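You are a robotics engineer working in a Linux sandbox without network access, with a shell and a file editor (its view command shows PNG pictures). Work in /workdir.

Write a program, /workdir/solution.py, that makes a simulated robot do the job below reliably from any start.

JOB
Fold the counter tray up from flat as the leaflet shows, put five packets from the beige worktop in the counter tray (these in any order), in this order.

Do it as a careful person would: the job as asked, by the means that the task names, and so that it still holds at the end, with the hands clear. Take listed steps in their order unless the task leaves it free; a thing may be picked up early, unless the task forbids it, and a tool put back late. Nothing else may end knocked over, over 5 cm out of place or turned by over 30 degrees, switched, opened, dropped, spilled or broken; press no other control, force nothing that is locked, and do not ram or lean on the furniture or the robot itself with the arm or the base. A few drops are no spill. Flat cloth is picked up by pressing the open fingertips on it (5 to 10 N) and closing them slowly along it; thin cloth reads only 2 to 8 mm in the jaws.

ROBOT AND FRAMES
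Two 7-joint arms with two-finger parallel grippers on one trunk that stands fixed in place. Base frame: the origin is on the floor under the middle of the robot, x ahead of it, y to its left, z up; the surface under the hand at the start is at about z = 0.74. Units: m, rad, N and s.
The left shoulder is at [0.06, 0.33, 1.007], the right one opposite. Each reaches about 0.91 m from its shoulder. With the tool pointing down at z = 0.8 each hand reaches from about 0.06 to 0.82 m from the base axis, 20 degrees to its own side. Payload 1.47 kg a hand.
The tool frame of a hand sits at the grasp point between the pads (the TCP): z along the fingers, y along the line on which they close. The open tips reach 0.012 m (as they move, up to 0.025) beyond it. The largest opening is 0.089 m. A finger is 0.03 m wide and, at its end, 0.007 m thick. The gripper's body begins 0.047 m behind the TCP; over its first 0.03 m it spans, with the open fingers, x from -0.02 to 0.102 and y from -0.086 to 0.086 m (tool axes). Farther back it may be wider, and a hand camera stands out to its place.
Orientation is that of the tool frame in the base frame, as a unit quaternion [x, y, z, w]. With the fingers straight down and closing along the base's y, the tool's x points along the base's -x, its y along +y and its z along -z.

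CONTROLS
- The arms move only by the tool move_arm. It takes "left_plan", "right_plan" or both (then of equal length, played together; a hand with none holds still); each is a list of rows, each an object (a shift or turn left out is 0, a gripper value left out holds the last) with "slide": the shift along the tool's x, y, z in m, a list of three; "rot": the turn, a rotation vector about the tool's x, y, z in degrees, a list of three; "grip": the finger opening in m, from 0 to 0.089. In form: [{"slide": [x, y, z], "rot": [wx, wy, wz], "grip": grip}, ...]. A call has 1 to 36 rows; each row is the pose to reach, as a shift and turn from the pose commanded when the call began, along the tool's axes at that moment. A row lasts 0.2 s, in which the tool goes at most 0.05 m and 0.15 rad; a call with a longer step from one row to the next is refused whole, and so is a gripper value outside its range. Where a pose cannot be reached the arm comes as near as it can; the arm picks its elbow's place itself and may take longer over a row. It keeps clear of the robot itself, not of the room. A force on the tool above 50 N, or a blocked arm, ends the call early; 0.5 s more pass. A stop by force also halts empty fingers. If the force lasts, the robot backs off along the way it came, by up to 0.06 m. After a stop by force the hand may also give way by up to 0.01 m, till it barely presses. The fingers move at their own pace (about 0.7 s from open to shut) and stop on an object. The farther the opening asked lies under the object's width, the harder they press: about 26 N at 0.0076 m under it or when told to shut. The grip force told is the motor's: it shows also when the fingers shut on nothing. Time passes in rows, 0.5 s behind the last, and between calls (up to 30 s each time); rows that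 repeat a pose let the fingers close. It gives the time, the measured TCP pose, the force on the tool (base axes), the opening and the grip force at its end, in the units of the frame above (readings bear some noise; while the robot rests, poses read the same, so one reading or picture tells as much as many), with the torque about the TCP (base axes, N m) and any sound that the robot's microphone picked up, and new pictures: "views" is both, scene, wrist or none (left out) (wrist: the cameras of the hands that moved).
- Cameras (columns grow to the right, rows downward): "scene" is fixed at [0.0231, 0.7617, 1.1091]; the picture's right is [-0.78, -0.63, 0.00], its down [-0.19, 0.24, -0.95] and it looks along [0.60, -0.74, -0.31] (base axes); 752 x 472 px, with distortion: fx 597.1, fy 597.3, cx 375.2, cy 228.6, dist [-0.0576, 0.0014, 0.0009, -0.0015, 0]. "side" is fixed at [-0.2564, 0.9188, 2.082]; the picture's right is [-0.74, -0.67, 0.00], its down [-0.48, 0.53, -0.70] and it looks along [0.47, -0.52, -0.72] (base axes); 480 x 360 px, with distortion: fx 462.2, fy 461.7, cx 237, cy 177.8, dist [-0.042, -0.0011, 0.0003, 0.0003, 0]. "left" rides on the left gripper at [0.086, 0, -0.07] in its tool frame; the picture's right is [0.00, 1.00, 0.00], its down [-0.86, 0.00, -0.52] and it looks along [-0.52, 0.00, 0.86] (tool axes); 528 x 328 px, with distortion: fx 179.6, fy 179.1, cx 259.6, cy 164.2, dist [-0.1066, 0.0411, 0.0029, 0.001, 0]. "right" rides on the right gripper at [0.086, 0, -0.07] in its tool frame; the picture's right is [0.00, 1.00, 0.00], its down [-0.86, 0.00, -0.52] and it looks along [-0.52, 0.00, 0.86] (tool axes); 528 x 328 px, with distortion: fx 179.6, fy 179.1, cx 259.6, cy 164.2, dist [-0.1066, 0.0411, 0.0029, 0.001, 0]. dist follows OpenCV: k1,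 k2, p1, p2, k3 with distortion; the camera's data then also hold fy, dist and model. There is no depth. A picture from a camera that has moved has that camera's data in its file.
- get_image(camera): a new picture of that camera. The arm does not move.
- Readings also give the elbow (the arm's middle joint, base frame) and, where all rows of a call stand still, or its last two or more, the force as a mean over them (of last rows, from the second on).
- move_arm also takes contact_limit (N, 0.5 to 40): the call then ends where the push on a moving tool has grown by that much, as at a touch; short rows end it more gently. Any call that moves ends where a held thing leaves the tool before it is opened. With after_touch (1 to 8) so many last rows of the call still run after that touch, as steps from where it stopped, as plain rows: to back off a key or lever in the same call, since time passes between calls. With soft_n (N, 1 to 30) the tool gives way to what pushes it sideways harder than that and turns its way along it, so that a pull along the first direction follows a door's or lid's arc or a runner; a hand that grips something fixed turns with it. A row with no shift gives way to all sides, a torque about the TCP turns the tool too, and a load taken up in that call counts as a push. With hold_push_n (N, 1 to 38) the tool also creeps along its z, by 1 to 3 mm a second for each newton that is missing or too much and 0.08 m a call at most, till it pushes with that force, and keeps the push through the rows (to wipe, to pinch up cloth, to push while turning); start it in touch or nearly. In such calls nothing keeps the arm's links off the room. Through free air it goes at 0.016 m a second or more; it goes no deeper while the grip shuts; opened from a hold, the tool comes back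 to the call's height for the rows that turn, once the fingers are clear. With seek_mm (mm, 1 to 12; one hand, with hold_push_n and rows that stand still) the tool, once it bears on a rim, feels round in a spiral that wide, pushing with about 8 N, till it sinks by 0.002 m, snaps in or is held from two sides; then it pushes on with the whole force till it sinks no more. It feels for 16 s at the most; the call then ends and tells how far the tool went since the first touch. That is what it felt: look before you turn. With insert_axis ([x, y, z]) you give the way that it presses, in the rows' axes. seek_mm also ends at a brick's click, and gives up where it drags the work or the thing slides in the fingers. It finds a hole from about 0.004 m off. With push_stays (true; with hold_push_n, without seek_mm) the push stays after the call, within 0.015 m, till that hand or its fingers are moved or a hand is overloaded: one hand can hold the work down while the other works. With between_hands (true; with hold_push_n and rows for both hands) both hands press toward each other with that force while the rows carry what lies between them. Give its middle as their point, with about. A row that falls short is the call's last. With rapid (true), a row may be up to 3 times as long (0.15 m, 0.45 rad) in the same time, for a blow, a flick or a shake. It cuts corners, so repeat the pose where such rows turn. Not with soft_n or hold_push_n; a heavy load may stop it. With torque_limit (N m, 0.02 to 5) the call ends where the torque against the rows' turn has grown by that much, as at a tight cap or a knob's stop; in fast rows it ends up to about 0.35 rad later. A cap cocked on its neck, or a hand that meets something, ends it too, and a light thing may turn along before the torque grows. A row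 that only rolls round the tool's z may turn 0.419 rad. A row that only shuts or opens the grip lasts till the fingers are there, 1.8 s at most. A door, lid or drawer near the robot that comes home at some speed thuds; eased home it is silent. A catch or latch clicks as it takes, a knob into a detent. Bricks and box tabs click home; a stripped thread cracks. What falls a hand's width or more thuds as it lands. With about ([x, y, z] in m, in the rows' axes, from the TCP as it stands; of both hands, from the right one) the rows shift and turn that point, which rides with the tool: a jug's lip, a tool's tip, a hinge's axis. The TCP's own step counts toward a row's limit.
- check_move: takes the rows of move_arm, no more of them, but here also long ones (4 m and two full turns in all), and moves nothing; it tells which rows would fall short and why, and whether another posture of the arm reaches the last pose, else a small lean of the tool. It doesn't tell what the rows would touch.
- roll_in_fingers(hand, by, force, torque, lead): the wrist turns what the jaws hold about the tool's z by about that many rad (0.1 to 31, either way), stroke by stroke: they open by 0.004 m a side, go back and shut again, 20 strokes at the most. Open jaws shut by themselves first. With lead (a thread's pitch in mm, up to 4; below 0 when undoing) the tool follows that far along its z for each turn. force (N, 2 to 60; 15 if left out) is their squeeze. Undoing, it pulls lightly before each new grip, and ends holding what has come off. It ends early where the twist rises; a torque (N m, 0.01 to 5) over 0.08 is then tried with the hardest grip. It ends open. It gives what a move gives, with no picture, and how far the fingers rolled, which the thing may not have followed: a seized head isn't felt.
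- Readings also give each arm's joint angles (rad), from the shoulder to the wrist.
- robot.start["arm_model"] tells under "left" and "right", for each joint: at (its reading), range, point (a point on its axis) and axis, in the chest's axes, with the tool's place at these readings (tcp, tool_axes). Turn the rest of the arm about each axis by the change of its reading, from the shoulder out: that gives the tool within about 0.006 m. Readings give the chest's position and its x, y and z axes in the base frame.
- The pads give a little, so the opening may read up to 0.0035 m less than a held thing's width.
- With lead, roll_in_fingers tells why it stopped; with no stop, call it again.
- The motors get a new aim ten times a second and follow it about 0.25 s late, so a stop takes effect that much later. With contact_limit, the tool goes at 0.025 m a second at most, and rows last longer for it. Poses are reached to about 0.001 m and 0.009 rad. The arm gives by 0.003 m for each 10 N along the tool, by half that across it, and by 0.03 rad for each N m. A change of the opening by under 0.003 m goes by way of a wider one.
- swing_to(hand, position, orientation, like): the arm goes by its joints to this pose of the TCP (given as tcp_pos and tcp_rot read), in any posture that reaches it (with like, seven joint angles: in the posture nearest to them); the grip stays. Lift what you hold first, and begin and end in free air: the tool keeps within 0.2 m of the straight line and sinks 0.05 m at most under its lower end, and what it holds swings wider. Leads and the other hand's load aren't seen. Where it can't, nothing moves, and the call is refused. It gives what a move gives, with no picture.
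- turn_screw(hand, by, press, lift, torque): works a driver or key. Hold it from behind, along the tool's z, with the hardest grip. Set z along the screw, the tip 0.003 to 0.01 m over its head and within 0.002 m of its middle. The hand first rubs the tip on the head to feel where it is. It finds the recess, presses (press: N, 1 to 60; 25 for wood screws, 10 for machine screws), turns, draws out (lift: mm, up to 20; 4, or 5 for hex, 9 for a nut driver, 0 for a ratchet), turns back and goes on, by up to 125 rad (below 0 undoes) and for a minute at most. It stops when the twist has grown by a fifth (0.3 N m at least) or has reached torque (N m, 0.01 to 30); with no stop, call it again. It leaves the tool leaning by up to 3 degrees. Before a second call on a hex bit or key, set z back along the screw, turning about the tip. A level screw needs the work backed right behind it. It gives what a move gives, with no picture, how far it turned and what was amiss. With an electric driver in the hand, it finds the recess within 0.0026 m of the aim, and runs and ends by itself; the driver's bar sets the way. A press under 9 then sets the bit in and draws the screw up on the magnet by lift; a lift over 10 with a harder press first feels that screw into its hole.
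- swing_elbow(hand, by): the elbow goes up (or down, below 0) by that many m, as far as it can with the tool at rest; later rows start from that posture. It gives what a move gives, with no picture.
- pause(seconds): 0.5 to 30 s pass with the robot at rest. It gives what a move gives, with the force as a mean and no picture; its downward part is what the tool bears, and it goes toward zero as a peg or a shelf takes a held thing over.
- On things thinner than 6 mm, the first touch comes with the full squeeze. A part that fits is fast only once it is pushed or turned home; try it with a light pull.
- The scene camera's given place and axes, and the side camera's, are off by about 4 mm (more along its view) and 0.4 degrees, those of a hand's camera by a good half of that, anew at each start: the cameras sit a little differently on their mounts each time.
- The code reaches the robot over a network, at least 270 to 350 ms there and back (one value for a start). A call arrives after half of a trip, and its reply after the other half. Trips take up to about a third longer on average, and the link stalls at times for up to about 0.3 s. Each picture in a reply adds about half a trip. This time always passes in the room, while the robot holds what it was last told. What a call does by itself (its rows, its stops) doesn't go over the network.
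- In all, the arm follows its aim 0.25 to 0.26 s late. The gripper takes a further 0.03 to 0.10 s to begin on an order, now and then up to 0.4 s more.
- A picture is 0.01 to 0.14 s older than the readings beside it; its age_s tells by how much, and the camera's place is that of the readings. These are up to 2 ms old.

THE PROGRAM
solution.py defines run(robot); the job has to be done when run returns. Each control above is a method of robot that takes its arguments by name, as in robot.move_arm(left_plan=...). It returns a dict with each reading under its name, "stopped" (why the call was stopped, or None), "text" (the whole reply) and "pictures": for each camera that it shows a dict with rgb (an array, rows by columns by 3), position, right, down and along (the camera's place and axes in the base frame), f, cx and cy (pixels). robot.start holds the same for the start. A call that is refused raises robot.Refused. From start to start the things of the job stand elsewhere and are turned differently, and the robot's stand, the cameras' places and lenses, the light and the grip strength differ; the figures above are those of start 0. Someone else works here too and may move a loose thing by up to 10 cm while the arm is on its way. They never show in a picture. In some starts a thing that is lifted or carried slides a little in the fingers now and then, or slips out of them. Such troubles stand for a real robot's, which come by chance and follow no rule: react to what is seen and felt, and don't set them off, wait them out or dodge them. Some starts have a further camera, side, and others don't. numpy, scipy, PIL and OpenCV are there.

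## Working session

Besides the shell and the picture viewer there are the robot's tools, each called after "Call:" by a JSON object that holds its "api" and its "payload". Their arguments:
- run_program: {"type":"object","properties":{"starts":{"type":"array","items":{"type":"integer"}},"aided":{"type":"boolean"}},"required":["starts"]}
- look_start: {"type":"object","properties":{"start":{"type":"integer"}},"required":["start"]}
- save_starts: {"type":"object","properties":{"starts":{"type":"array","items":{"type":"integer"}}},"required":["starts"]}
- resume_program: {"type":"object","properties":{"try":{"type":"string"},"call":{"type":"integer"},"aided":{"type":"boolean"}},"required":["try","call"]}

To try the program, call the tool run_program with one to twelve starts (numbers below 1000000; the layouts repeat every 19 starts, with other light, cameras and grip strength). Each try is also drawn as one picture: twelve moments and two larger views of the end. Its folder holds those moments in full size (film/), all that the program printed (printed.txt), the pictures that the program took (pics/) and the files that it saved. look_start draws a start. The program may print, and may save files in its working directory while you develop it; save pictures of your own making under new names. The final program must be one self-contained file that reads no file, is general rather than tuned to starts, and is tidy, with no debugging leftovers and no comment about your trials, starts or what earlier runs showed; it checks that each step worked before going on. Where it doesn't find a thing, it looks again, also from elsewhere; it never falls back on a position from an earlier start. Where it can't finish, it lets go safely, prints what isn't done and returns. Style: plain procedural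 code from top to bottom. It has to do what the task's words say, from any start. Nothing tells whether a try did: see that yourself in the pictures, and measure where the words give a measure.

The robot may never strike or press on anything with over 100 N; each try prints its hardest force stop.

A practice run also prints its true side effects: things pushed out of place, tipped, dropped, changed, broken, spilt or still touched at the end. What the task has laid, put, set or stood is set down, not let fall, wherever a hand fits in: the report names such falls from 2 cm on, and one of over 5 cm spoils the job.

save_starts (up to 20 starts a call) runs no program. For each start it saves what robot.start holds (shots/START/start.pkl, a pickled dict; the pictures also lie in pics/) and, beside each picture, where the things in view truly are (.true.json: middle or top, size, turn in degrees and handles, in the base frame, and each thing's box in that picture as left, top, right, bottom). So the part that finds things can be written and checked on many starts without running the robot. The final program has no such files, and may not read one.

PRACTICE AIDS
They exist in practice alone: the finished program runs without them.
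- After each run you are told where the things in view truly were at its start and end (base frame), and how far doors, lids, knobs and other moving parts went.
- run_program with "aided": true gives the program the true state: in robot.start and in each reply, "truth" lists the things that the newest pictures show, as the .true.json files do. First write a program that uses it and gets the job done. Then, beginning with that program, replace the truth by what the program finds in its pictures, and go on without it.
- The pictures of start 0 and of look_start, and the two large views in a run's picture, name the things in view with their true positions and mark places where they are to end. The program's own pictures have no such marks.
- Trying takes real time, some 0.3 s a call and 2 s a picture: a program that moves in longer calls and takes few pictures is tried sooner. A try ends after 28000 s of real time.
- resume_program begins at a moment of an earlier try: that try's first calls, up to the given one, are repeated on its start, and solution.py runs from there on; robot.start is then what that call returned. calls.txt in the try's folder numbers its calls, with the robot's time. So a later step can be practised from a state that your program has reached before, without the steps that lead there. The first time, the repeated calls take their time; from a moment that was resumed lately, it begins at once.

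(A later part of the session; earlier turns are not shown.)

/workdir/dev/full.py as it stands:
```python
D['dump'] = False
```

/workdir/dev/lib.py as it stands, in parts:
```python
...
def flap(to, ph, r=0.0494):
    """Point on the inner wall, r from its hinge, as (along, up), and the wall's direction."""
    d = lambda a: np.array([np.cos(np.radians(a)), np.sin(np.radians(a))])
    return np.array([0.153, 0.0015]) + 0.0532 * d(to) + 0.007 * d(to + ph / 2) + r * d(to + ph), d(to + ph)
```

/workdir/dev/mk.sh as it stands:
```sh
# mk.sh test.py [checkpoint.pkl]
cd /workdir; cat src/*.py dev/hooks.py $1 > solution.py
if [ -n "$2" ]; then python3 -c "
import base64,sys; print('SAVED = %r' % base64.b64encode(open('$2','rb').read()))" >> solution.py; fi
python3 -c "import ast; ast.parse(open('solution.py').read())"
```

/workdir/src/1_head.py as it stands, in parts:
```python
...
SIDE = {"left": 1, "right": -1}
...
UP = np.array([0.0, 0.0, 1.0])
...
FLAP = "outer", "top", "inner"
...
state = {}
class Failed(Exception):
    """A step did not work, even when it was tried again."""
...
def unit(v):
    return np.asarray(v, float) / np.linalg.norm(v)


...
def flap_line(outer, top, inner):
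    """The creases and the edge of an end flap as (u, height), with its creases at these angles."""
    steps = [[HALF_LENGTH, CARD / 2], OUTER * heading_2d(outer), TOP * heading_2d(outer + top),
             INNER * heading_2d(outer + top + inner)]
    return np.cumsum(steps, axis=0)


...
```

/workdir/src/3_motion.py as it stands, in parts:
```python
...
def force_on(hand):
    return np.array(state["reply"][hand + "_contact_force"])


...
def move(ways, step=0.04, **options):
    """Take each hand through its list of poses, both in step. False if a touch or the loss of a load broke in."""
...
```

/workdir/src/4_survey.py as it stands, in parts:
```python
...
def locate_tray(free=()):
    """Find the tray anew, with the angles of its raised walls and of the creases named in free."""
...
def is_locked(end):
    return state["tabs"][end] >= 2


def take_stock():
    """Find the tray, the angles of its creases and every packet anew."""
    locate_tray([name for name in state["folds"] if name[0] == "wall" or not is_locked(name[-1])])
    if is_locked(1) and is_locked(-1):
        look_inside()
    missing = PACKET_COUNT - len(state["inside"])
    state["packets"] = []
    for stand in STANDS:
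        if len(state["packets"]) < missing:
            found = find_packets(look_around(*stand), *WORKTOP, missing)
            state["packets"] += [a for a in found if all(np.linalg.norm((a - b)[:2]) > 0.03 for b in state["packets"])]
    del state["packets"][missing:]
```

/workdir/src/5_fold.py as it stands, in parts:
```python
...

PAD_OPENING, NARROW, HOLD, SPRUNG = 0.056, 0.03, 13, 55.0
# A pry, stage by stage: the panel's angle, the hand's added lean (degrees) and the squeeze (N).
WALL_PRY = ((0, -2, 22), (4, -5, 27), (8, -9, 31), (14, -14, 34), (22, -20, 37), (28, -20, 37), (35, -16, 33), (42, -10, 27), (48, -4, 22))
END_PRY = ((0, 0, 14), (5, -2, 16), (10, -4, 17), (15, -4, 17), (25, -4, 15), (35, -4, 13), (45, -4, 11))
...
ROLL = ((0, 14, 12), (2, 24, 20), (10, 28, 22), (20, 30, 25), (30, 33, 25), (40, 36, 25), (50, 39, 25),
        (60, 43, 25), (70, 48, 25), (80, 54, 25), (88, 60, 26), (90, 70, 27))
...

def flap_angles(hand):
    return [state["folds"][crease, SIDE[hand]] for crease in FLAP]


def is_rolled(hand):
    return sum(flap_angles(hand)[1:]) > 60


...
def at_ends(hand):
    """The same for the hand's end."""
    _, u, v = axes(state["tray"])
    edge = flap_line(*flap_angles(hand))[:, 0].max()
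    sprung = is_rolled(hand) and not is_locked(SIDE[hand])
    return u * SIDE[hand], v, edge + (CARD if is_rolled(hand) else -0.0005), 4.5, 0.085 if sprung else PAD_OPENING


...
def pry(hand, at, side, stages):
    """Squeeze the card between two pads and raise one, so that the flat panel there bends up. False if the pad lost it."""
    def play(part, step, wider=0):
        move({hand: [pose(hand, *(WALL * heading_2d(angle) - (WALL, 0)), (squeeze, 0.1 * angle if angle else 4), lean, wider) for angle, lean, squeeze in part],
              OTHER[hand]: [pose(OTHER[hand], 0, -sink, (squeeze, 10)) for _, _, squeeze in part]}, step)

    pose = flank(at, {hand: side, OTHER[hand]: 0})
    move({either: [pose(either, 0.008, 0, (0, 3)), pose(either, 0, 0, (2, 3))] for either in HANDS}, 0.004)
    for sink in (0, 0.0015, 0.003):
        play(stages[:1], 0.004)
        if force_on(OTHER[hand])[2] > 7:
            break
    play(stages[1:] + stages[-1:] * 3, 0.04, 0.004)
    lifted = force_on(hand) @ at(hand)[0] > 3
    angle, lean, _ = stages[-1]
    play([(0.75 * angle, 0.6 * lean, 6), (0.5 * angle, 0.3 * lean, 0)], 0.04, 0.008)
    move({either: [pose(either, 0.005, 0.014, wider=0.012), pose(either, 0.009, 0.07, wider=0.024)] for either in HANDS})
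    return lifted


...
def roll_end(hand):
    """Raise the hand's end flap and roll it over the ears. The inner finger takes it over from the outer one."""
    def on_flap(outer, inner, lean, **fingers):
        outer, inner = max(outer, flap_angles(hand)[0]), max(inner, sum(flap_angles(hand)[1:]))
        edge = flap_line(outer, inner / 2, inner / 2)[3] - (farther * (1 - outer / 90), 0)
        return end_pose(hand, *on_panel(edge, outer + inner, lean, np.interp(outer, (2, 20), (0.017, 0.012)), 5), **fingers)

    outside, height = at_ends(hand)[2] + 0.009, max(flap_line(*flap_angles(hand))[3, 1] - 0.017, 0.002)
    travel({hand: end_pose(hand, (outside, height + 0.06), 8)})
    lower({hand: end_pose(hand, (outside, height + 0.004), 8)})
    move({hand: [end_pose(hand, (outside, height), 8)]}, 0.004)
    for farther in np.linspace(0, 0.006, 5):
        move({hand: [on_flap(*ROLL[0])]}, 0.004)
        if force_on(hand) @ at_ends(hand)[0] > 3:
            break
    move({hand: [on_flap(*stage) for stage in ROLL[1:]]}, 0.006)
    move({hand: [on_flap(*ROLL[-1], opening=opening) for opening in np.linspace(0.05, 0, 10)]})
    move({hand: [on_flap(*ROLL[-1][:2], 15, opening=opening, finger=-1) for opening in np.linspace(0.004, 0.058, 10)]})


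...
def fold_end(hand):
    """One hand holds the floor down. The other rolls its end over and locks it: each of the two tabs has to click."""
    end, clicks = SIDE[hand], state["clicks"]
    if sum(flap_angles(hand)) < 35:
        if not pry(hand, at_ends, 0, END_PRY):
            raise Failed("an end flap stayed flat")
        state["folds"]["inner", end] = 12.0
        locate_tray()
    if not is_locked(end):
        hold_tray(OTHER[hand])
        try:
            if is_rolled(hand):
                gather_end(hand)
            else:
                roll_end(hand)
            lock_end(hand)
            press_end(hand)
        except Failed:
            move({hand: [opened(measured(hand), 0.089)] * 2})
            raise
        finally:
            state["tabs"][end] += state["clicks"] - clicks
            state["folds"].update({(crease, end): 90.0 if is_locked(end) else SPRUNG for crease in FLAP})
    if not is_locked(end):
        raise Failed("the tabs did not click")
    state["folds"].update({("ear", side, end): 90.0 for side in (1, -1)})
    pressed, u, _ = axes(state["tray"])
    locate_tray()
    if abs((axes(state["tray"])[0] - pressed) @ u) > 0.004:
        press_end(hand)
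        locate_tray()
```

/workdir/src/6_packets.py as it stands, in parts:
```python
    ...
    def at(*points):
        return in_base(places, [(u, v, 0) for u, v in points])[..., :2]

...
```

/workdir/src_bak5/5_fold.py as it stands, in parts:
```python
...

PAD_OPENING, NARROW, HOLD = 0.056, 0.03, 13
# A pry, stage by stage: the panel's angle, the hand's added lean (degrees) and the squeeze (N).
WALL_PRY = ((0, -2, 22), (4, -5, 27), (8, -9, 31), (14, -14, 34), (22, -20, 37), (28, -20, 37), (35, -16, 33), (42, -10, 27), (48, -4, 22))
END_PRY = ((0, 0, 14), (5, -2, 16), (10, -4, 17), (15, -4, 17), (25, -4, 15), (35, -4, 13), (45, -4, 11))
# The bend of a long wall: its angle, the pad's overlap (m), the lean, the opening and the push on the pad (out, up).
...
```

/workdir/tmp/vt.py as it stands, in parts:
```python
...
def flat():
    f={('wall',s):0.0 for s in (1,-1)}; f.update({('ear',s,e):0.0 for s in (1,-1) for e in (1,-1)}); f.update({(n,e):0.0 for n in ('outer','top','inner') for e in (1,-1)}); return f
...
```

```bash
cd /workdir && python3 - <<'EOF'
import re
p='src/5_fold.py'; s=open(p).read()
s=s.replace('''def flap_angles(hand):
    return [state["folds"][crease, SIDE[hand]] for crease in FLAP]
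''','''def flap_angles(hand):
    """The angles of the hand's end flap. Small ones are hard to see from above, so a low flap counts as flat."""
    angles = [state["folds"][crease, SIDE[hand]] for crease in FLAP]
    return angles if flap_line(*angles)[:, 1].max() > 0.035 else [0, 0, 0]
''')
s=s.replace('''so that the flat panel there bends up. False if the pad lost it."""''','''so that the flat panel there bends up."""''')
s=s.replace('''    lifted = force_on(hand) @ at(hand)[0] > 3
''','')
s=s.replace('''    return lifted
''','')
s=s.replace('''    move({hand: [on_flap(*stage) for stage in ROLL[1:]]}, 0.006)
''','''    move({hand: [on_flap(*stage) for stage in ROLL[1:]]}, 0.006)
    if force_on(hand) @ unit(at_ends(hand)[0] + UP) < 1:
        raise Failed("the pad lost the end flap")
''')
s=s.replace('''    if sum(flap_angles(hand)) < 35:
        if not pry(hand, at_ends, 0, END_PRY):
            raise Failed("an end flap stayed flat")
        state["folds"]["inner", end] = 12.0
''','''    if not any(flap_angles(hand)):
        pry(hand, at_ends, 0, END_PRY)
        state["folds"].update({(crease, end): angle for crease, angle in zip(FLAP, PRIED)})
''')
s=s.replace('''PAD_OPENING, NARROW, HOLD, SPRUNG = 0.056, 0.03, 13, 55.0
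''','''PAD_OPENING, NARROW, HOLD = 0.056, 0.03, 13
# The angles of an end flap's creases when it is pried up, sprung open after the roll, and locked.
PRIED, SPRUNG, LOCKED = (0.0, 0.0, 12.0), (55.0, 55.0, 55.0), (90.0, 90.0, 90.0)
''')
s=s.replace('''        state["folds"].update({(crease, end): angle for crease, angle in zip(FLAP, PRIED)})
''','''        believe_flap(end, PRIED)
''')
s=s.replace('''            state["folds"].update({(crease, end): 90.0 if is_locked(end) else SPRUNG for crease in FLAP})
''','''            believe_flap(end, LOCKED if is_locked(end) else SPRUNG)
''')
s=s.replace('''def is_rolled(hand):''','''def believe_flap(end, angles):
    state["folds"].update({(crease, end): angle for crease, angle in zip(FLAP, angles)})


def is_rolled(hand):''')
open(p,'w').write(s)
p='src/4_survey.py'; s=open(p).read()
s=s.replace('''    locate_tray([name for name in state["folds"] if name[0] == "wall" or not is_locked(name[-1])])
''','''    free = [("wall", 1), ("wall", -1)]
    for end in (1, -1):
        if not is_locked(end):
            free += [("ear", 1, end), ("ear", -1, end)] + [(crease, end) for crease in FLAP if state["folds"]["ear", 1, end] > 45]
    locate_tray(free)
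''')
open(p,'w').write(s)
EOF
grep -n "pry(" src/*.py; sed -n '/^def fold_end/,$p' src/5_fold.py
```

```text
src/5_fold.py:109:def pry(hand, at, side, stages):
src/5_fold.py:160:                pry(hand, at_walls, 6, WALL_PRY)
src/5_fold.py:276:        pry(hand, at_ends, 0, END_PRY)
def fold_end(hand):
    """One hand holds the floor down. The other rolls its end over and locks it: each of the two tabs has to click."""
    end, clicks = SIDE[hand], state["clicks"]
    if not any(flap_angles(hand)):
        pry(hand, at_ends, 0, END_PRY)
        believe_flap(end, PRIED)
        locate_tray()
    if not is_locked(end):
        hold_tray(OTHER[hand])
        try:
            if is_rolled(hand):
                gather_end(hand)
            else:
                roll_end(hand)
            lock_end(hand)
            press_end(hand)
        except Failed:
            move({hand: [opened(measured(hand), 0.089)] * 2})
            raise
        finally:
            state["tabs"][end] += state["clicks"] - clicks
            believe_flap(end, LOCKED if is_locked(end) else SPRUNG)
    if not is_locked(end):
        raise Failed("the tabs did not click")
    state["folds"].update({("ear", side, end): 90.0 for side in (1, -1)})
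    pressed, u, _ = axes(state["tray"])
    locate_tray()
    if abs((axes(state["tray"])[0] - pressed) @ u) > 0.004:
        press_end(hand)
        locate_tray()
```

```bash
cd /workdir && python3 - <<'EOF'
p='src/4_survey.py'; s=open(p).read()
s=s.replace('''        if not is_locked(end):
            free += [("ear", 1, end), ("ear", -1, end)] + [(crease, end) for crease in FLAP if state["folds"]["ear", 1, end] > 45]
''','''        ears = [("ear", 1, end), ("ear", -1, end)]
        if not is_locked(end):
            free += ears + [(crease, end) for crease in FLAP if max(state["folds"][ear] for ear in ears) > 45]
''')
open(p,'w').write(s)
EOF
rm -rf src_bak9; cp -r src src_bak9; sh dev/mk.sh dev/full.py
```

```text
(no output)
```

Call:
{"api": "run_program", "payload": {"starts": [47,57,58,59,60,62,63,65,66,67], "aided": true}}

```text
start 47: the program ran to its end; ended at 884 s after 440 calls; force stops 0; side effects: none; picture: runs/110_start47/film.png
truly, at the start (base frame, m): counter tray middle [0.517, 0.157, 0.741], turned 77.0 degrees; packet middle [0.472, -0.281, 0.76], turned -61.0 degrees; counter tray inside top [0.513, 0.158, 0.743], turned 77.0 degrees; packet middle [0.525, 0.501, 0.76], turned -109.0 degrees; packet middle [0.646, -0.246, 0.76], turned -52.0 degrees; packet middle [0.398, 0.465, 0.76], turned -90.0 degrees; packet middle [0.679, 0.47, 0.76], turned -63.0 degrees; counter tray right back ear middle [0.458, 0.359, 0.741], turned to 0.0 degrees (shut 90.0, open 0.0); counter tray right inner wall middle [0.569, 0.39, 0.741], turned to 0.0 degrees (shut 90.0, open 0.0); counter tray left inner wall middle [0.464, -0.077, 0.741], turned to 0.0 degrees (shut 90.0, open 0.0); counter tray left wall top middle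 [0.471, -0.048, 0.741], turned to 0.0 degrees (shut 90.0, open 0.0); counter tray right wall top middle [0.563, 0.362, 0.741], turned to 0.0 degrees (shut 90.0, open 0.0); counter tray left outer wall middle [0.477, -0.019, 0.741], turned to 0.0 degrees (shut 90.0, open 0.0); counter tray right outer wall middle [0.556, 0.332, 0.741], turned to 0.0 degrees (shut 90.0, open 0.0); counter tray left back ear middle [0.377, -0.001, 0.741], turned to 0.0 degrees (shut 90.0, open 0.0); counter tray left front ear middle [0.576, -0.045, 0.741], turned to 0.0 degrees (shut 90.0, open 0.0)
truly, at the end (base frame, m): counter tray middle [0.438, 0.135, 0.741], turned 72.0 degrees; packet middle [0.463, 0.125, 0.763], turned 162.0 degrees; counter tray inside top [0.434, 0.136, 0.743], turned 72.0 degrees; packet middle [0.425, 0.188, 0.763], turned 162.0 degrees; packet middle [0.493, 0.217, 0.763], turned 162.0 degrees; packet middle [0.397, 0.097, 0.763], turned -18.0 degrees; packet middle [0.435, 0.036, 0.763], turned -18.0 degrees; counter tray left wall top middle [0.391, -0.008, 0.794], turned to 93.7 degrees (shut 90.0, open 0.0); counter tray right wall top middle [0.485, 0.277, 0.795], turned to 90.0 degrees (shut 90.0, open 0.0); counter tray left outer wall middle [0.39, -0.011, 0.768], turned to 89.5 degrees (shut 90.0, open 0.0); counter tray right outer wall middle [0.486, 0.28, 0.768], turned to 89.4 degrees (shut 90.0, open 0.0); counter tray left inner wall middle [0.392, -0.005, 0.768], turned to 85.5 degrees (shut 90.0, open 0.0); counter tray right inner wall middle [0.483, 0.274, 0.768], turned to 89.2 degrees (shut 90.0, open 0.0); counter tray left front ear middle [0.433, -0.022, 0.769], turned to 89.6 degrees (shut 90.0, open 0.0); counter tray left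 back ear middle [0.349, 0.006, 0.769], turned to 89.6 degrees (shut 90.0, open 0.0); counter tray right front ear middle [0.526, 0.264, 0.769], turned to 89.6 degrees (shut 90.0, open 0.0)
truly, parts that move: counter tray right back ear turns from 90 (shut) to 0 (open) degrees: 0 at the start, -19 to 148 on the way, 89.6 at the end; counter tray right inner wall turns from 90 (shut) to 0 (open) degrees: 0 at the start, 0 to 121 on the way, 89.2 at the end; counter tray left inner wall turns from 90 (shut) to 0 (open) degrees: 0 at the start, 0 to 110.8 on the way, 85.5 at the end; counter tray left wall top turns from 90 (shut) to 0 (open) degrees: 0 at the start, 0 to 97.9 on the way, 93.7 at the end; counter tray right wall top turns from 90 (shut) to 0 (open) degrees: 0 at the start, 0 to 98.1 on the way, 90 at the end; counter tray left outer wall turns from 90 (shut) to 0 (open) degrees: 0 at the start, 0 to 90.5 on the way, 89.5 at the end; counter tray right outer wall turns from 90 (shut) to 0 (open) degrees: 0 at the start, -0.1 to 92.7 on the way, 89.4 at the end; counter tray left back ear turns from 90 (shut) to 0 (open) degrees: 0 at the start, -19 to 150.1 on the way, 89.6 at the end
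The tray is folded and locked, and five packets lie in it.

start 57: the program ran to its end; ended at 848 s after 418 calls; force stops 0; side effects: none; picture: runs/110_start57/film.png
truly, at the start (base frame, m): counter tray middle [0.541, 0.069, 0.741], turned -105.0 degrees; packet middle [0.403, 0.381, 0.76], turned -115.0 degrees; counter tray inside top [0.545, 0.068, 0.743], turned -105.0 degrees; packet middle [0.627, 0.394, 0.76], turned -93.0 degrees; packet middle [0.685, -0.355, 0.76], turned -86.0 degrees; packet middle [0.532, -0.255, 0.76], turned -89.0 degrees; packet middle [0.523, 0.405, 0.76], turned -85.0 degrees; counter tray right outer wall middle [0.494, -0.104, 0.741], turned to 0.0 degrees (shut 90.0, open 0.0); counter tray right front ear middle [0.395, -0.082, 0.741], turned to 0.0 degrees (shut 90.0, open 0.0); counter tray right wall top middle [0.486, -0.133, 0.741], turned to 0.0 degrees (shut 90.0, open 0.0); counter tray right inner wall middle [0.478, -0.162, 0.741], turned to 0.0 degrees (shut 90.0, open 0.0); counter tray right back ear middle [0.591, -0.135, 0.741], turned to 0.0 degrees (shut 90.0, open 0.0); counter tray front wall middle [0.441, 0.096, 0.741], turned to 0.0 degrees (shut 90.0, open 0.0); counter tray back wall middle [0.641, 0.042, 0.741], turned to 0.0 degrees (shut 90.0, open 0.0); counter tray left front ear middle [0.491, 0.274, 0.741], turned to 0.0 degrees (shut 90.0, open 0.0); counter tray left outer wall middle [0.588, 0.243, 0.741], turned to 0.0 degrees (shut 90.0, open 0.0)
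truly, at the end (base frame, m): counter tray middle [0.496, 0.044, 0.741], turned -108.0 degrees; packet middle [0.553, 0.127, 0.763], turned 162.0 degrees; counter tray inside top [0.5, 0.043, 0.743], turned -108.0 degrees; packet middle [0.452, 0.01, 0.763], turned -15.0 degrees; packet middle [0.524, 0.035, 0.763], turned 162.0 degrees; packet middle [0.482, 0.095, 0.763], turned 161.0 degrees; packet middle [0.46, -0.052, 0.763], turned 124.0 degrees; counter tray left wall top middle [0.542, 0.187, 0.794], turned to 91.1 degrees (shut 90.0, open 0.0); counter tray right wall top middle [0.451, -0.099, 0.794], turned to 93.6 degrees (shut 90.0, open 0.0); counter tray left outer wall middle [0.543, 0.19, 0.768], turned to 89.4 degrees (shut 90.0, open 0.0); counter tray right outer wall middle [0.45, -0.103, 0.768], turned to 89.5 degrees (shut 90.0, open 0.0); counter tray left inner wall middle [0.541, 0.183, 0.768], turned to 88.1 degrees (shut 90.0, open 0.0); counter tray right inner wall middle [0.452, -0.096, 0.768], turned to 85.6 degrees (shut 90.0, open 0.0); counter tray left front ear middle [0.5, 0.2, 0.769], turned to 89.6 degrees (shut 90.0, open 0.0); counter tray right back ear middle [0.493, -0.113, 0.769], turned to 89.6 degrees (shut 90.0, open 0.0); counter tray left back ear middle [0.583, 0.174, 0.769], turned to 89.6 degrees (shut 90.0, open 0.0)
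truly, parts that move: counter tray right outer wall turns from 90 (shut) to 0 (open) degrees: 0 at the start, 0 to 90.5 on the way, 89.5 at the end; counter tray right front ear turns from 90 (shut) to 0 (open) degrees: 0 at the start, -20 to 152.7 on the way, 89.6 at the end; counter tray right wall top turns from 90 (shut) to 0 (open) degrees: 0 at the start, -0.1 to 97.8 on the way, 93.6 at the end; counter tray right inner wall turns from 90 (shut) to 0 (open) degrees: 0 at the start, 0 to 108.5 on the way, 85.6 at the end; counter tray right back ear turns from 90 (shut) to 0 (open) degrees: 0 at the start, -23.6 to 156.1 on the way, 89.6 at the end; counter tray front wall turns from 90 (shut) to 0 (open) degrees: 0 at the start, 0 to 144.8 on the way, 86.1 at the end; counter tray back wall turns from 90 (shut) to 0 (open) degrees: 0 at the start, 0 to 146.2 on the way, 86.1 at the end; counter tray left front ear turns from 90 (shut) to 0 (open) degrees: 0 at the start, -20 to 144.9 on the way, 89.6 at the end
The tray is folded and locked, and five packets lie in it.

start 58: the program ran to its end; ended at 844 s after 417 calls; force stops 0; side effects: none; picture: runs/110_start58/film.png
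truly, at the start (base frame, m): counter tray middle [0.637, 0.084, 0.741], turned -128.0 degrees; packet middle [0.708, 0.396, 0.76], turned -71.0 degrees; counter tray inside top [0.641, 0.081, 0.743], turned -128.0 degrees; packet middle [0.62, -0.347, 0.76], turned -93.0 degrees; packet middle [0.595, 0.409, 0.76], turned -118.0 degrees; packet middle [0.503, -0.229, 0.76], turned -59.0 degrees; packet middle [0.509, 0.39, 0.76], turned -82.0 degrees; counter tray right inner wall middle [0.489, -0.104, 0.741], turned to 0.0 degrees (shut 90.0, open 0.0); counter tray right wall top middle [0.508, -0.081, 0.741], turned to 0.0 degrees (shut 90.0, open 0.0); counter tray right outer wall middle [0.526, -0.058, 0.741], turned to 0.0 degrees (shut 90.0, open 0.0); counter tray right front ear middle [0.443, 0.002, 0.741], turned to 0.0 degrees (shut 90.0, open 0.0); counter tray right back ear middle [0.603, -0.124, 0.741], turned to 0.0 degrees (shut 90.0, open 0.0); counter tray front wall middle [0.556, 0.148, 0.741], turned to 0.0 degrees (shut 90.0, open 0.0); counter tray left front ear middle [0.671, 0.292, 0.741], turned to 0.0 degrees (shut 90.0, open 0.0); counter tray back wall middle [0.718, 0.02, 0.741], turned to 0.0 degrees (shut 90.0, open 0.0)
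truly, at the end (base frame, m): counter tray middle [0.552, -0.046, 0.741], turned -95.0 degrees; packet middle [0.57, -0.141, 0.763], turned -6.0 degrees; counter tray inside top [0.556, -0.046, 0.743], turned -95.0 degrees; packet middle [0.517, -0.092, 0.763], turned -5.0 degrees; packet middle [0.576, -0.049, 0.763], turned 175.0 degrees; packet middle [0.526, 0.006, 0.763], turned 175.0 degrees; packet middle [0.59, 0.049, 0.763], turned 175.0 degrees; counter tray left wall top middle [0.565, 0.104, 0.794], turned to 93.1 degrees (shut 90.0, open 0.0); counter tray right wall top middle [0.538, -0.196, 0.794], turned to 93.8 degrees (shut 90.0, open 0.0); counter tray left outer wall middle [0.566, 0.107, 0.768], turned to 89.5 degrees (shut 90.0, open 0.0); counter tray right outer wall middle [0.538, -0.199, 0.768], turned to 89.5 degrees (shut 90.0, open 0.0); counter tray left inner wall middle [0.565, 0.1, 0.768], turned to 86.1 degrees (shut 90.0, open 0.0); counter tray left back ear middle [0.609, 0.1, 0.769], turned to 89.6 degrees (shut 90.0, open 0.0); counter tray right inner wall middle [0.538, -0.192, 0.768], turned to 85.4 degrees (shut 90.0, open 0.0); counter tray left front ear middle [0.522, 0.108, 0.769], turned to 89.6 degrees (shut 90.0, open 0.0); counter tray right back ear middle [0.582, -0.199, 0.769], turned to 89.6 degrees (shut 90.0, open 0.0)
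truly, parts that move: counter tray right inner wall turns from 90 (shut) to 0 (open) degrees: 0 at the start, 0 to 109 on the way, 85.4 at the end; counter tray right wall top turns from 90 (shut) to 0 (open) degrees: 0 at the start, 0 to 97.9 on the way, 93.8 at the end; counter tray right outer wall turns from 90 (shut) to 0 (open) degrees: 0 at the start, -0.1 to 90.5 on the way, 89.5 at the end; counter tray right front ear turns from 90 (shut) to 0 (open) degrees: 0 at the start, -42.7 to 151.1 on the way, 89.6 at the end; counter tray right back ear turns from 90 (shut) to 0 (open) degrees: 0 at the start, -27.8 to 156.3 on the way, 89.6 at the end; counter tray front wall turns from 90 (shut) to 0 (open) degrees: 0 at the start, 0 to 151.6 on the way, 86.1 at the end; counter tray left front ear turns from 90 (shut) to 0 (open) degrees: 0 at the start, -42.7 to 152.6 on the way, 89.6 at the end; counter tray back wall turns from 90 (shut) to 0 (open) degrees: 0 at the start, 0 to 147.8 on the way, 86 at the end
The tray is folded and locked, and five packets lie in it.

start 59: the program ran to its end; ended at 1258 s after 624 calls; force stops 0; side effects: counter tray right side is still touched; counter tray right inner is still touched; picture: runs/110_start59/film.png
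truly, at the start (base frame, m): counter tray middle [0.56, -0.008, 0.741], turned 95.0 degrees; packet middle [0.716, 0.296, 0.76], turned -57.0 degrees; counter tray inside top [0.556, -0.009, 0.743], turned 95.0 degrees; packet middle [0.473, -0.378, 0.76], turned -61.0 degrees; packet middle [0.702, -0.295, 0.76], turned -93.0 degrees; packet middle [0.569, 0.354, 0.76], turned -82.0 degrees; packet middle [0.458, 0.342, 0.76], turned -96.0 degrees; counter tray right inner wall middle [0.541, 0.23, 0.741], turned to 0.0 degrees (shut 90.0, open 0.0); counter tray right wall top middle [0.543, 0.201, 0.741], turned to 0.0 degrees (shut 90.0, open 0.0); counter tray left back ear middle [0.474, -0.2, 0.741], turned to 0.0 degrees (shut 90.0, open 0.0); counter tray right outer wall middle [0.546, 0.171, 0.741], turned to 0.0 degrees (shut 90.0, open 0.0); counter tray right front ear middle [0.647, 0.184, 0.741], turned to 0.0 degrees (shut 90.0, open 0.0); counter tray right back ear middle [0.444, 0.167, 0.741], turned to 0.0 degrees (shut 90.0, open 0.0); counter tray left outer wall middle [0.575, -0.188, 0.741], turned to 0.0 degrees (shut 90.0, open 0.0); counter tray left wall top middle [0.578, -0.217, 0.741], turned to 0.0 degrees (shut 90.0, open 0.0); counter tray left inner wall middle [0.58, -0.247, 0.741], turned to 0.0 degrees (shut 90.0, open 0.0)
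truly, at the end (base frame, m): counter tray middle [0.513, 0.031, 0.792], turned 112.0 degrees; packet middle [0.431, 0.387, 0.76], turned -95.0 degrees; counter tray inside top [0.51, 0.029, 0.794], turned 112.0 degrees; packet middle [0.711, -0.323, 0.76], turned -93.0 degrees; packet middle [0.569, 0.354, 0.76], turned -82.0 degrees; packet middle [0.716, 0.296, 0.76], turned -57.0 degrees; packet middle [0.473, -0.378, 0.76], turned -61.0 degrees; counter tray right inner wall middle [0.465, 0.149, 0.857], turned to 109.6 degrees (shut 90.0, open 0.0); counter tray right wall top middle [0.462, 0.157, 0.88], turned to 46.5 degrees (shut 90.0, open 0.0); counter tray right outer wall middle [0.459, 0.165, 0.853], turned to 88.2 degrees (shut 90.0, open 0.0); counter tray right front ear middle [0.5, 0.177, 0.851], turned to 89.5 degrees (shut 90.0, open 0.0); counter tray right back ear middle [0.42, 0.145, 0.853], turned to 89.5 degrees (shut 90.0, open 0.0); counter tray left back ear middle [0.531, -0.128, 0.785], turned to 86.6 degrees (shut 90.0, open 0.0); counter tray left front ear middle [0.611, -0.095, 0.784], turned to 87.2 degrees (shut 90.0, open 0.0); counter tray left outer wall middle [0.579, -0.131, 0.753], turned to 2.7 degrees (shut 90.0, open 0.0); counter tray back wall middle [0.443, -0.004, 0.818], turned to 86.3 degrees (shut 90.0, open 0.0)
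truly, parts that move: counter tray right inner wall turns from 90 (shut) to 0 (open) degrees: 0 at the start, 0 to 126.2 on the way, 109.6 at the end; counter tray right wall top turns from 90 (shut) to 0 (open) degrees: 0 at the start, 0 to 62.4 on the way, 46.5 at the end; counter tray left back ear turns from 90 (shut) to 0 (open) degrees: 0 at the start, -18.6 to 152.5 on the way, 86.6 at the end; counter tray right outer wall turns from 90 (shut) to 0 (open) degrees: 0 at the start, -0.1 to 92.3 on the way, 88.2 at the end; counter tray right front ear turns from 90 (shut) to 0 (open) degrees: 0 at the start, -27.8 to 155.6 on the way, 89.5 at the end; counter tray right back ear turns from 90 (shut) to 0 (open) degrees: 0 at the start, -18.6 to 148.2 on the way, 89.5 at the end; counter tray left outer wall turns from 90 (shut) to 0 (open) degrees: 0 at the start, -0.1 to 4.3 on the way, 2.7 at the end; counter tray left wall top turns from 90 (shut) to 0 (open) degrees: 0 at the start, -0.1 to 2.7 on the way, 2.2 at the end
Stopped: the tabs did not click. Not done: roll the left end over and lock it; roll the right end over and lock it; put five packets in the tray.

start 60: the program ran to its end; ended at 828 s after 390 calls; force stops 0; side effects: none; picture: runs/110_start60/film.png
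truly, at the start (base frame, m): counter tray middle [0.597, 0.04, 0.741], turned -113.0 degrees; packet middle [0.455, 0.416, 0.76], turned -97.0 degrees; counter tray inside top [0.6, 0.039, 0.743], turned -113.0 degrees; packet middle [0.553, 0.356, 0.76], turned -106.0 degrees; packet middle [0.565, -0.295, 0.76], turned -85.0 degrees; packet middle [0.472, -0.268, 0.76], turned -111.0 degrees; packet middle [0.695, 0.38, 0.76], turned -88.0 degrees; counter tray right front ear middle [0.432, -0.091, 0.741], turned to 0.0 degrees (shut 90.0, open 0.0); counter tray right inner wall middle [0.505, -0.181, 0.741], turned to 0.0 degrees (shut 90.0, open 0.0); counter tray right wall top middle [0.516, -0.153, 0.741], turned to 0.0 degrees (shut 90.0, open 0.0); counter tray right outer wall middle [0.527, -0.126, 0.741], turned to 0.0 degrees (shut 90.0, open 0.0); counter tray right back ear middle [0.62, -0.169, 0.741], turned to 0.0 degrees (shut 90.0, open 0.0); counter tray left front ear middle [0.574, 0.25, 0.741], turned to 0.0 degrees (shut 90.0, open 0.0); counter tray front wall middle [0.501, 0.08, 0.741], turned to 0.0 degrees (shut 90.0, open 0.0); counter tray back wall middle [0.692, 0.001, 0.741], turned to 0.0 degrees (shut 90.0, open 0.0); counter tray left outer wall middle [0.666, 0.206, 0.741], turned to 0.0 degrees (shut 90.0, open 0.0)
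truly, at the end (base frame, m): counter tray middle [0.53, 0.026, 0.741], turned -115.0 degrees; packet middle [0.482, -0.006, 0.763], turned -25.0 degrees; counter tray inside top [0.534, 0.024, 0.743], turned -115.0 degrees; packet middle [0.516, -0.075, 0.763], turned -25.0 degrees; packet middle [0.554, 0.014, 0.763], turned 155.0 degrees; packet middle [0.525, 0.081, 0.763], turned 155.0 degrees; packet middle [0.597, 0.101, 0.763], turned 156.0 degrees; counter tray right wall top middle [0.467, -0.11, 0.794], turned to 93.9 degrees (shut 90.0, open 0.0); counter tray left wall top middle [0.594, 0.162, 0.794], turned to 93.2 degrees (shut 90.0, open 0.0); counter tray right outer wall middle [0.465, -0.113, 0.768], turned to 89.5 degrees (shut 90.0, open 0.0); counter tray left outer wall middle [0.595, 0.165, 0.768], turned to 89.5 degrees (shut 90.0, open 0.0); counter tray right inner wall middle [0.468, -0.107, 0.768], turned to 85.3 degrees (shut 90.0, open 0.0); counter tray right back ear middle [0.507, -0.129, 0.769], turned to 89.6 degrees (shut 90.0, open 0.0); counter tray left inner wall middle [0.592, 0.158, 0.768], turned to 86.0 degrees (shut 90.0, open 0.0); counter tray right front ear middle [0.427, -0.092, 0.769], turned to 89.6 degrees (shut 90.0, open 0.0); counter tray left back ear middle [0.633, 0.143, 0.769], turned to 89.6 degrees (shut 90.0, open 0.0)
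truly, parts that move: counter tray right front ear turns from 90 (shut) to 0 (open) degrees: 0 at the start, -23.4 to 152.8 on the way, 89.6 at the end; counter tray right inner wall turns from 90 (shut) to 0 (open) degrees: 0 at the start, 0 to 108.6 on the way, 85.3 at the end; counter tray right wall top turns from 90 (shut) to 0 (open) degrees: 0 at the start, 0 to 97.7 on the way, 93.9 at the end; counter tray right outer wall turns from 90 (shut) to 0 (open) degrees: 0 at the start, 0 to 90.5 on the way, 89.5 at the end; counter tray right back ear turns from 90 (shut) to 0 (open) degrees: 0 at the start, -26.6 to 157.6 on the way, 89.6 at the end; counter tray left front ear turns from 90 (shut) to 0 (open) degrees: 0 at the start, -23.4 to 148.9 on the way, 89.6 at the end; counter tray front wall turns from 90 (shut) to 0 (open) degrees: 0 at the start, 0 to 146.1 on the way, 86.1 at the end; counter tray back wall turns from 90 (shut) to 0 (open) degrees: 0 at the start, 0 to 147.2 on the way, 86.2 at the end
The tray is folded and locked, and five packets lie in it.

start 62: the program ran to its end; ended at 592 s after 362 calls; force stops 5, the hardest at 52 N; side effects: none; picture: runs/110_start62/film.png
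truly, at the start (base frame, m): counter tray middle [0.54, -0.093, 0.741], turned 94.0 degrees; packet middle [0.535, 0.248, 0.76], turned -84.0 degrees; counter tray inside top [0.536, -0.094, 0.743], turned 94.0 degrees; packet middle [0.393, -0.398, 0.76], turned -114.0 degrees; packet middle [0.364, 0.252, 0.76], turned -87.0 degrees; packet middle [0.497, -0.447, 0.76], turned -79.0 degrees; packet middle [0.688, 0.205, 0.76], turned -97.0 degrees; counter tray left wall top middle [0.556, -0.303, 0.741], turned to 0.0 degrees (shut 90.0, open 0.0); counter tray left outer wall middle [0.554, -0.273, 0.741], turned to 0.0 degrees (shut 90.0, open 0.0); counter tray left inner wall middle [0.559, -0.332, 0.741], turned to 0.0 degrees (shut 90.0, open 0.0); counter tray left back ear middle [0.453, -0.285, 0.741], turned to 0.0 degrees (shut 90.0, open 0.0); counter tray left front ear middle [0.656, -0.269, 0.741], turned to 0.0 degrees (shut 90.0, open 0.0); counter tray right back ear middle [0.424, 0.082, 0.741], turned to 0.0 degrees (shut 90.0, open 0.0); counter tray right outer wall middle [0.526, 0.086, 0.741], turned to 0.0 degrees (shut 90.0, open 0.0); counter tray right wall top middle [0.524, 0.116, 0.741], turned to 0.0 degrees (shut 90.0, open 0.0); counter tray right inner wall middle [0.521, 0.145, 0.741], turned to 0.0 degrees (shut 90.0, open 0.0)
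truly, at the end (base frame, m): counter tray middle [0.559, -0.076, 0.742], turned 84.0 degrees; packet middle [0.498, -0.476, 0.76], turned -79.0 degrees; counter tray inside top [0.555, -0.076, 0.743], turned 84.0 degrees; packet middle [0.534, 0.29, 0.76], turned -88.0 degrees; packet middle [0.683, 0.235, 0.76], turned -97.0 degrees; packet middle [0.364, 0.252, 0.76], turned -87.0 degrees; packet middle [0.393, -0.398, 0.76], turned -114.0 degrees; counter tray back wall middle [0.457, -0.066, 0.742], turned to 0.1 degrees (shut 90.0, open 0.0); counter tray front wall middle [0.662, -0.086, 0.742], turned to -0.0 degrees (shut 90.0, open 0.0); leaflet middle [0.855, -0.151, 0.873], turned -89.0 degrees; counter tray left back ear middle [0.44, -0.249, 0.742], turned to 0.2 degrees (shut 90.0, open 0.0); counter tray right back ear middle [0.477, 0.118, 0.742], turned to 0.2 degrees (shut 90.0, open 0.0); counter tray left front ear middle [0.642, -0.27, 0.742], turned to 0.5 degrees (shut 90.0, open 0.0); counter tray right front ear middle [0.679, 0.097, 0.742], turned to 0.6 degrees (shut 90.0, open 0.0); counter tray left outer wall middle [0.541, -0.255, 0.742], turned to 0.2 degrees (shut 90.0, open 0.0); counter tray right outer wall middle [0.577, 0.103, 0.742], turned to 0.2 degrees (shut 90.0, open 0.0)
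truly, parts that move: counter tray left wall top turns from 90 (shut) to 0 (open) degrees: 0 at the start, 0 to 0.1 on the way, 0.1 at the end; counter tray left outer wall turns from 90 (shut) to 0 (open) degrees: 0 at the start, 0 to 0.3 on the way, 0.2 at the end; counter tray left inner wall turns from 90 (shut) to 0 (open) degrees: 0 at the start, 0 to 0 on the way, 0 at the end; counter tray left back ear turns from 90 (shut) to 0 (open) degrees: 0 at the start, 0 to 0.2 on the way, 0.2 at the end; counter tray left front ear turns from 90 (shut) to 0 (open) degrees: 0 at the start, 0 to 0.5 on the way, 0.5 at the end; counter tray right back ear turns from 90 (shut) to 0 (open) degrees: 0 at the start, 0 to 0.2 on the way, 0.2 at the end; counter tray right outer wall turns from 90 (shut) to 0 (open) degrees: 0 at the start, 0 to 0.3 on the way, 0.2 at the end; counter tray right wall top turns from 90 (shut) to 0 (open) degrees: 0 at the start, 0 to 0.1 on the way, 0.1 at the end
Stopped: a pose was out of reach. Not done: fold the long walls up; bring the ends within reach; fold the left ears in; fold the right ears in; roll the left end over and lock it; roll the right end over and lock it; put five packets in the tray.

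start 63: the program ran to its end; ended at 845 s after 416 calls; force stops 0; side effects: none; picture: runs/110_start63/film.png
truly, at the start (base frame, m): counter tray middle [0.536, 0.137, 0.741], turned -79.0 degrees; packet middle [0.454, -0.242, 0.76], turned -64.0 degrees; counter tray inside top [0.54, 0.138, 0.743], turned -79.0 degrees; packet middle [0.539, 0.466, 0.76], turned -92.0 degrees; packet middle [0.449, 0.506, 0.76], turned -79.0 degrees; packet middle [0.614, -0.205, 0.76], turned -91.0 degrees; packet middle [0.71, 0.428, 0.76], turned -111.0 degrees; counter tray right front ear middle [0.47, -0.063, 0.741], turned to 0.0 degrees (shut 90.0, open 0.0); counter tray right outer wall middle [0.57, -0.04, 0.741], turned to 0.0 degrees (shut 90.0, open 0.0); counter tray right wall top middle [0.575, -0.069, 0.741], turned to 0.0 degrees (shut 90.0, open 0.0); counter tray right inner wall middle [0.581, -0.098, 0.741], turned to 0.0 degrees (shut 90.0, open 0.0); counter tray front wall middle [0.434, 0.118, 0.741], turned to 0.0 degrees (shut 90.0, open 0.0); counter tray left front ear middle [0.401, 0.299, 0.741], turned to 0.0 degrees (shut 90.0, open 0.0); counter tray left wall top middle [0.496, 0.343, 0.741], turned to 0.0 degrees (shut 90.0, open 0.0); counter tray left inner wall middle [0.49, 0.372, 0.741], turned to 0.0 degrees (shut 90.0, open 0.0); counter tray left outer wall middle [0.502, 0.314, 0.741], turned to 0.0 degrees (shut 90.0, open 0.0)
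truly, at the end (base frame, m): counter tray middle [0.506, 0.131, 0.741], turned -81.0 degrees; packet middle [0.548, 0.042, 0.763], turned 9.0 degrees; counter tray inside top [0.51, 0.132, 0.743], turned -81.0 degrees; packet middle [0.529, 0.14, 0.763], turned -156.0 degrees; packet middle [0.472, 0.173, 0.763], turned -175.0 degrees; packet middle [0.484, 0.077, 0.763], turned 9.0 degrees; packet middle [0.517, 0.23, 0.763], turned -171.0 degrees; counter tray right wall top middle [0.529, -0.017, 0.794], turned to 94.1 degrees (shut 90.0, open 0.0); counter tray left wall top middle [0.482, 0.28, 0.794], turned to 91.2 degrees (shut 90.0, open 0.0); counter tray right outer wall middle [0.529, -0.02, 0.768], turned to 89.5 degrees (shut 90.0, open 0.0); counter tray left outer wall middle [0.482, 0.283, 0.768], turned to 89.4 degrees (shut 90.0, open 0.0); counter tray right inner wall middle [0.528, -0.013, 0.768], turned to 85.1 degrees (shut 90.0, open 0.0); counter tray left inner wall middle [0.483, 0.276, 0.768], turned to 88.0 degrees (shut 90.0, open 0.0); counter tray right back ear middle [0.572, -0.01, 0.769], turned to 89.6 degrees (shut 90.0, open 0.0); counter tray left back ear middle [0.526, 0.287, 0.769], turned to 89.6 degrees (shut 90.0, open 0.0); counter tray right front ear middle [0.485, -0.024, 0.769], turned to 89.6 degrees (shut 90.0, open 0.0)
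truly, parts that move: counter tray right front ear turns from 90 (shut) to 0 (open) degrees: 0 at the start, -22.3 to 148.4 on the way, 89.6 at the end; counter tray right outer wall turns from 90 (shut) to 0 (open) degrees: 0 at the start, -0.1 to 90.5 on the way, 89.5 at the end; counter tray right wall top turns from 90 (shut) to 0 (open) degrees: 0 at the start, 0 to 97.9 on the way, 94.1 at the end; counter tray right inner wall turns from 90 (shut) to 0 (open) degrees: 0 at the start, 0 to 109.6 on the way, 85.1 at the end; counter tray front wall turns from 90 (shut) to 0 (open) degrees: 0 at the start, -0.1 to 145.7 on the way, 86 at the end; counter tray left front ear turns from 90 (shut) to 0 (open) degrees: 0 at the start, -22.3 to 148 on the way, 89.6 at the end; counter tray left wall top turns from 90 (shut) to 0 (open) degrees: 0 at the start, 0 to 97.6 on the way, 91.2 at the end; counter tray left inner wall turns from 90 (shut) to 0 (open) degrees: 0 at the start, 0 to 110.8 on the way, 88 at the end
The tray is folded and locked, and five packets lie in it.

start 65: the program ran to its end; ended at 907 s after 436 calls; force stops 0; side effects: none; picture: runs/110_start65/film.png
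truly, at the start (base frame, m): counter tray middle [0.481, -0.005, 0.741], turned 106.0 degrees; packet middle [0.664, 0.336, 0.76], turned -93.0 degrees; counter tray inside top [0.478, -0.006, 0.743], turned 106.0 degrees; packet middle [0.455, 0.349, 0.76], turned -111.0 degrees; packet middle [0.321, 0.381, 0.76], turned -93.0 degrees; packet middle [0.564, -0.337, 0.76], turned -67.0 degrees; packet middle [0.394, -0.4, 0.76], turned -106.0 degrees; counter tray right inner wall middle [0.416, 0.225, 0.741], turned to 0.0 degrees (shut 90.0, open 0.0); counter tray right front ear middle [0.529, 0.2, 0.741], turned to 0.0 degrees (shut 90.0, open 0.0); counter tray right wall top middle [0.424, 0.197, 0.741], turned to 0.0 degrees (shut 90.0, open 0.0); counter tray right outer wall middle [0.433, 0.168, 0.741], turned to 0.0 degrees (shut 90.0, open 0.0); counter tray left back ear middle [0.434, -0.21, 0.741], turned to 0.0 degrees (shut 90.0, open 0.0); counter tray left outer wall middle [0.53, -0.178, 0.741], turned to 0.0 degrees (shut 90.0, open 0.0); counter tray left wall top middle [0.539, -0.207, 0.741], turned to 0.0 degrees (shut 90.0, open 0.0); counter tray right back ear middle [0.333, 0.144, 0.741], turned to 0.0 degrees (shut 90.0, open 0.0); counter tray left inner wall middle [0.547, -0.236, 0.741], turned to 0.0 degrees (shut 90.0, open 0.0)
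truly, at the end (base frame, m): counter tray middle [0.353, -0.082, 0.741], turned 90.0 degrees; packet middle [0.325, -0.13, 0.763], turned 2.0 degrees; counter tray inside top [0.349, -0.082, 0.743], turned 90.0 degrees; packet middle [0.387, -0.176, 0.763], turned 4.0 degrees; packet middle [0.38, -0.082, 0.763], turned 180.0 degrees; packet middle [0.326, -0.035, 0.763], turned 180.0 degrees; packet middle [0.381, 0.015, 0.763], turned 180.0 degrees; counter tray right wall top middle [0.354, 0.068, 0.794], turned to 93.5 degrees (shut 90.0, open 0.0); counter tray left wall top middle [0.352, -0.232, 0.794], turned to 93.4 degrees (shut 90.0, open 0.0); counter tray right outer wall middle [0.354, 0.072, 0.768], turned to 89.5 degrees (shut 90.0, open 0.0); counter tray left outer wall middle [0.352, -0.235, 0.768], turned to 89.5 degrees (shut 90.0, open 0.0); counter tray right inner wall middle [0.354, 0.065, 0.768], turned to 85.7 degrees (shut 90.0, open 0.0); counter tray left inner wall middle [0.352, -0.228, 0.768], turned to 85.8 degrees (shut 90.0, open 0.0); counter tray right front ear middle [0.398, 0.068, 0.769], turned to 89.6 degrees (shut 90.0, open 0.0); counter tray right back ear middle [0.31, 0.069, 0.769], turned to 89.6 degrees (shut 90.0, open 0.0); counter tray left front ear middle [0.396, -0.232, 0.769], turned to 89.6 degrees (shut 90.0, open 0.0)
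truly, parts that move: counter tray right inner wall turns from 90 (shut) to 0 (open) degrees: 0 at the start, 0 to 109.1 on the way, 85.7 at the end; counter tray right front ear turns from 90 (shut) to 0 (open) degrees: 0 at the start, -27.8 to 151.5 on the way, 89.6 at the end; counter tray right wall top turns from 90 (shut) to 0 (open) degrees: 0 at the start, 0 to 97.8 on the way, 93.5 at the end; counter tray right outer wall turns from 90 (shut) to 0 (open) degrees: 0 at the start, 0 to 91.9 on the way, 89.5 at the end; counter tray left back ear turns from 90 (shut) to 0 (open) degrees: 0 at the start, -14.6 to 152.5 on the way, 89.6 at the end; counter tray left outer wall turns from 90 (shut) to 0 (open) degrees: 0 at the start, 0 to 90.6 on the way, 89.5 at the end; counter tray left wall top turns from 90 (shut) to 0 (open) degrees: 0 at the start, 0 to 97.7 on the way, 93.4 at the end; counter tray right back ear turns from 90 (shut) to 0 (open) degrees: 0 at the start, -14.6 to 147.4 on the way, 89.6 at the end
The tray is folded and locked, and five packets lie in it.

start 66: the program ran to its end; ended at 780 s after 369 calls; force stops 0; side effects: none; picture: runs/110_start66/film.png
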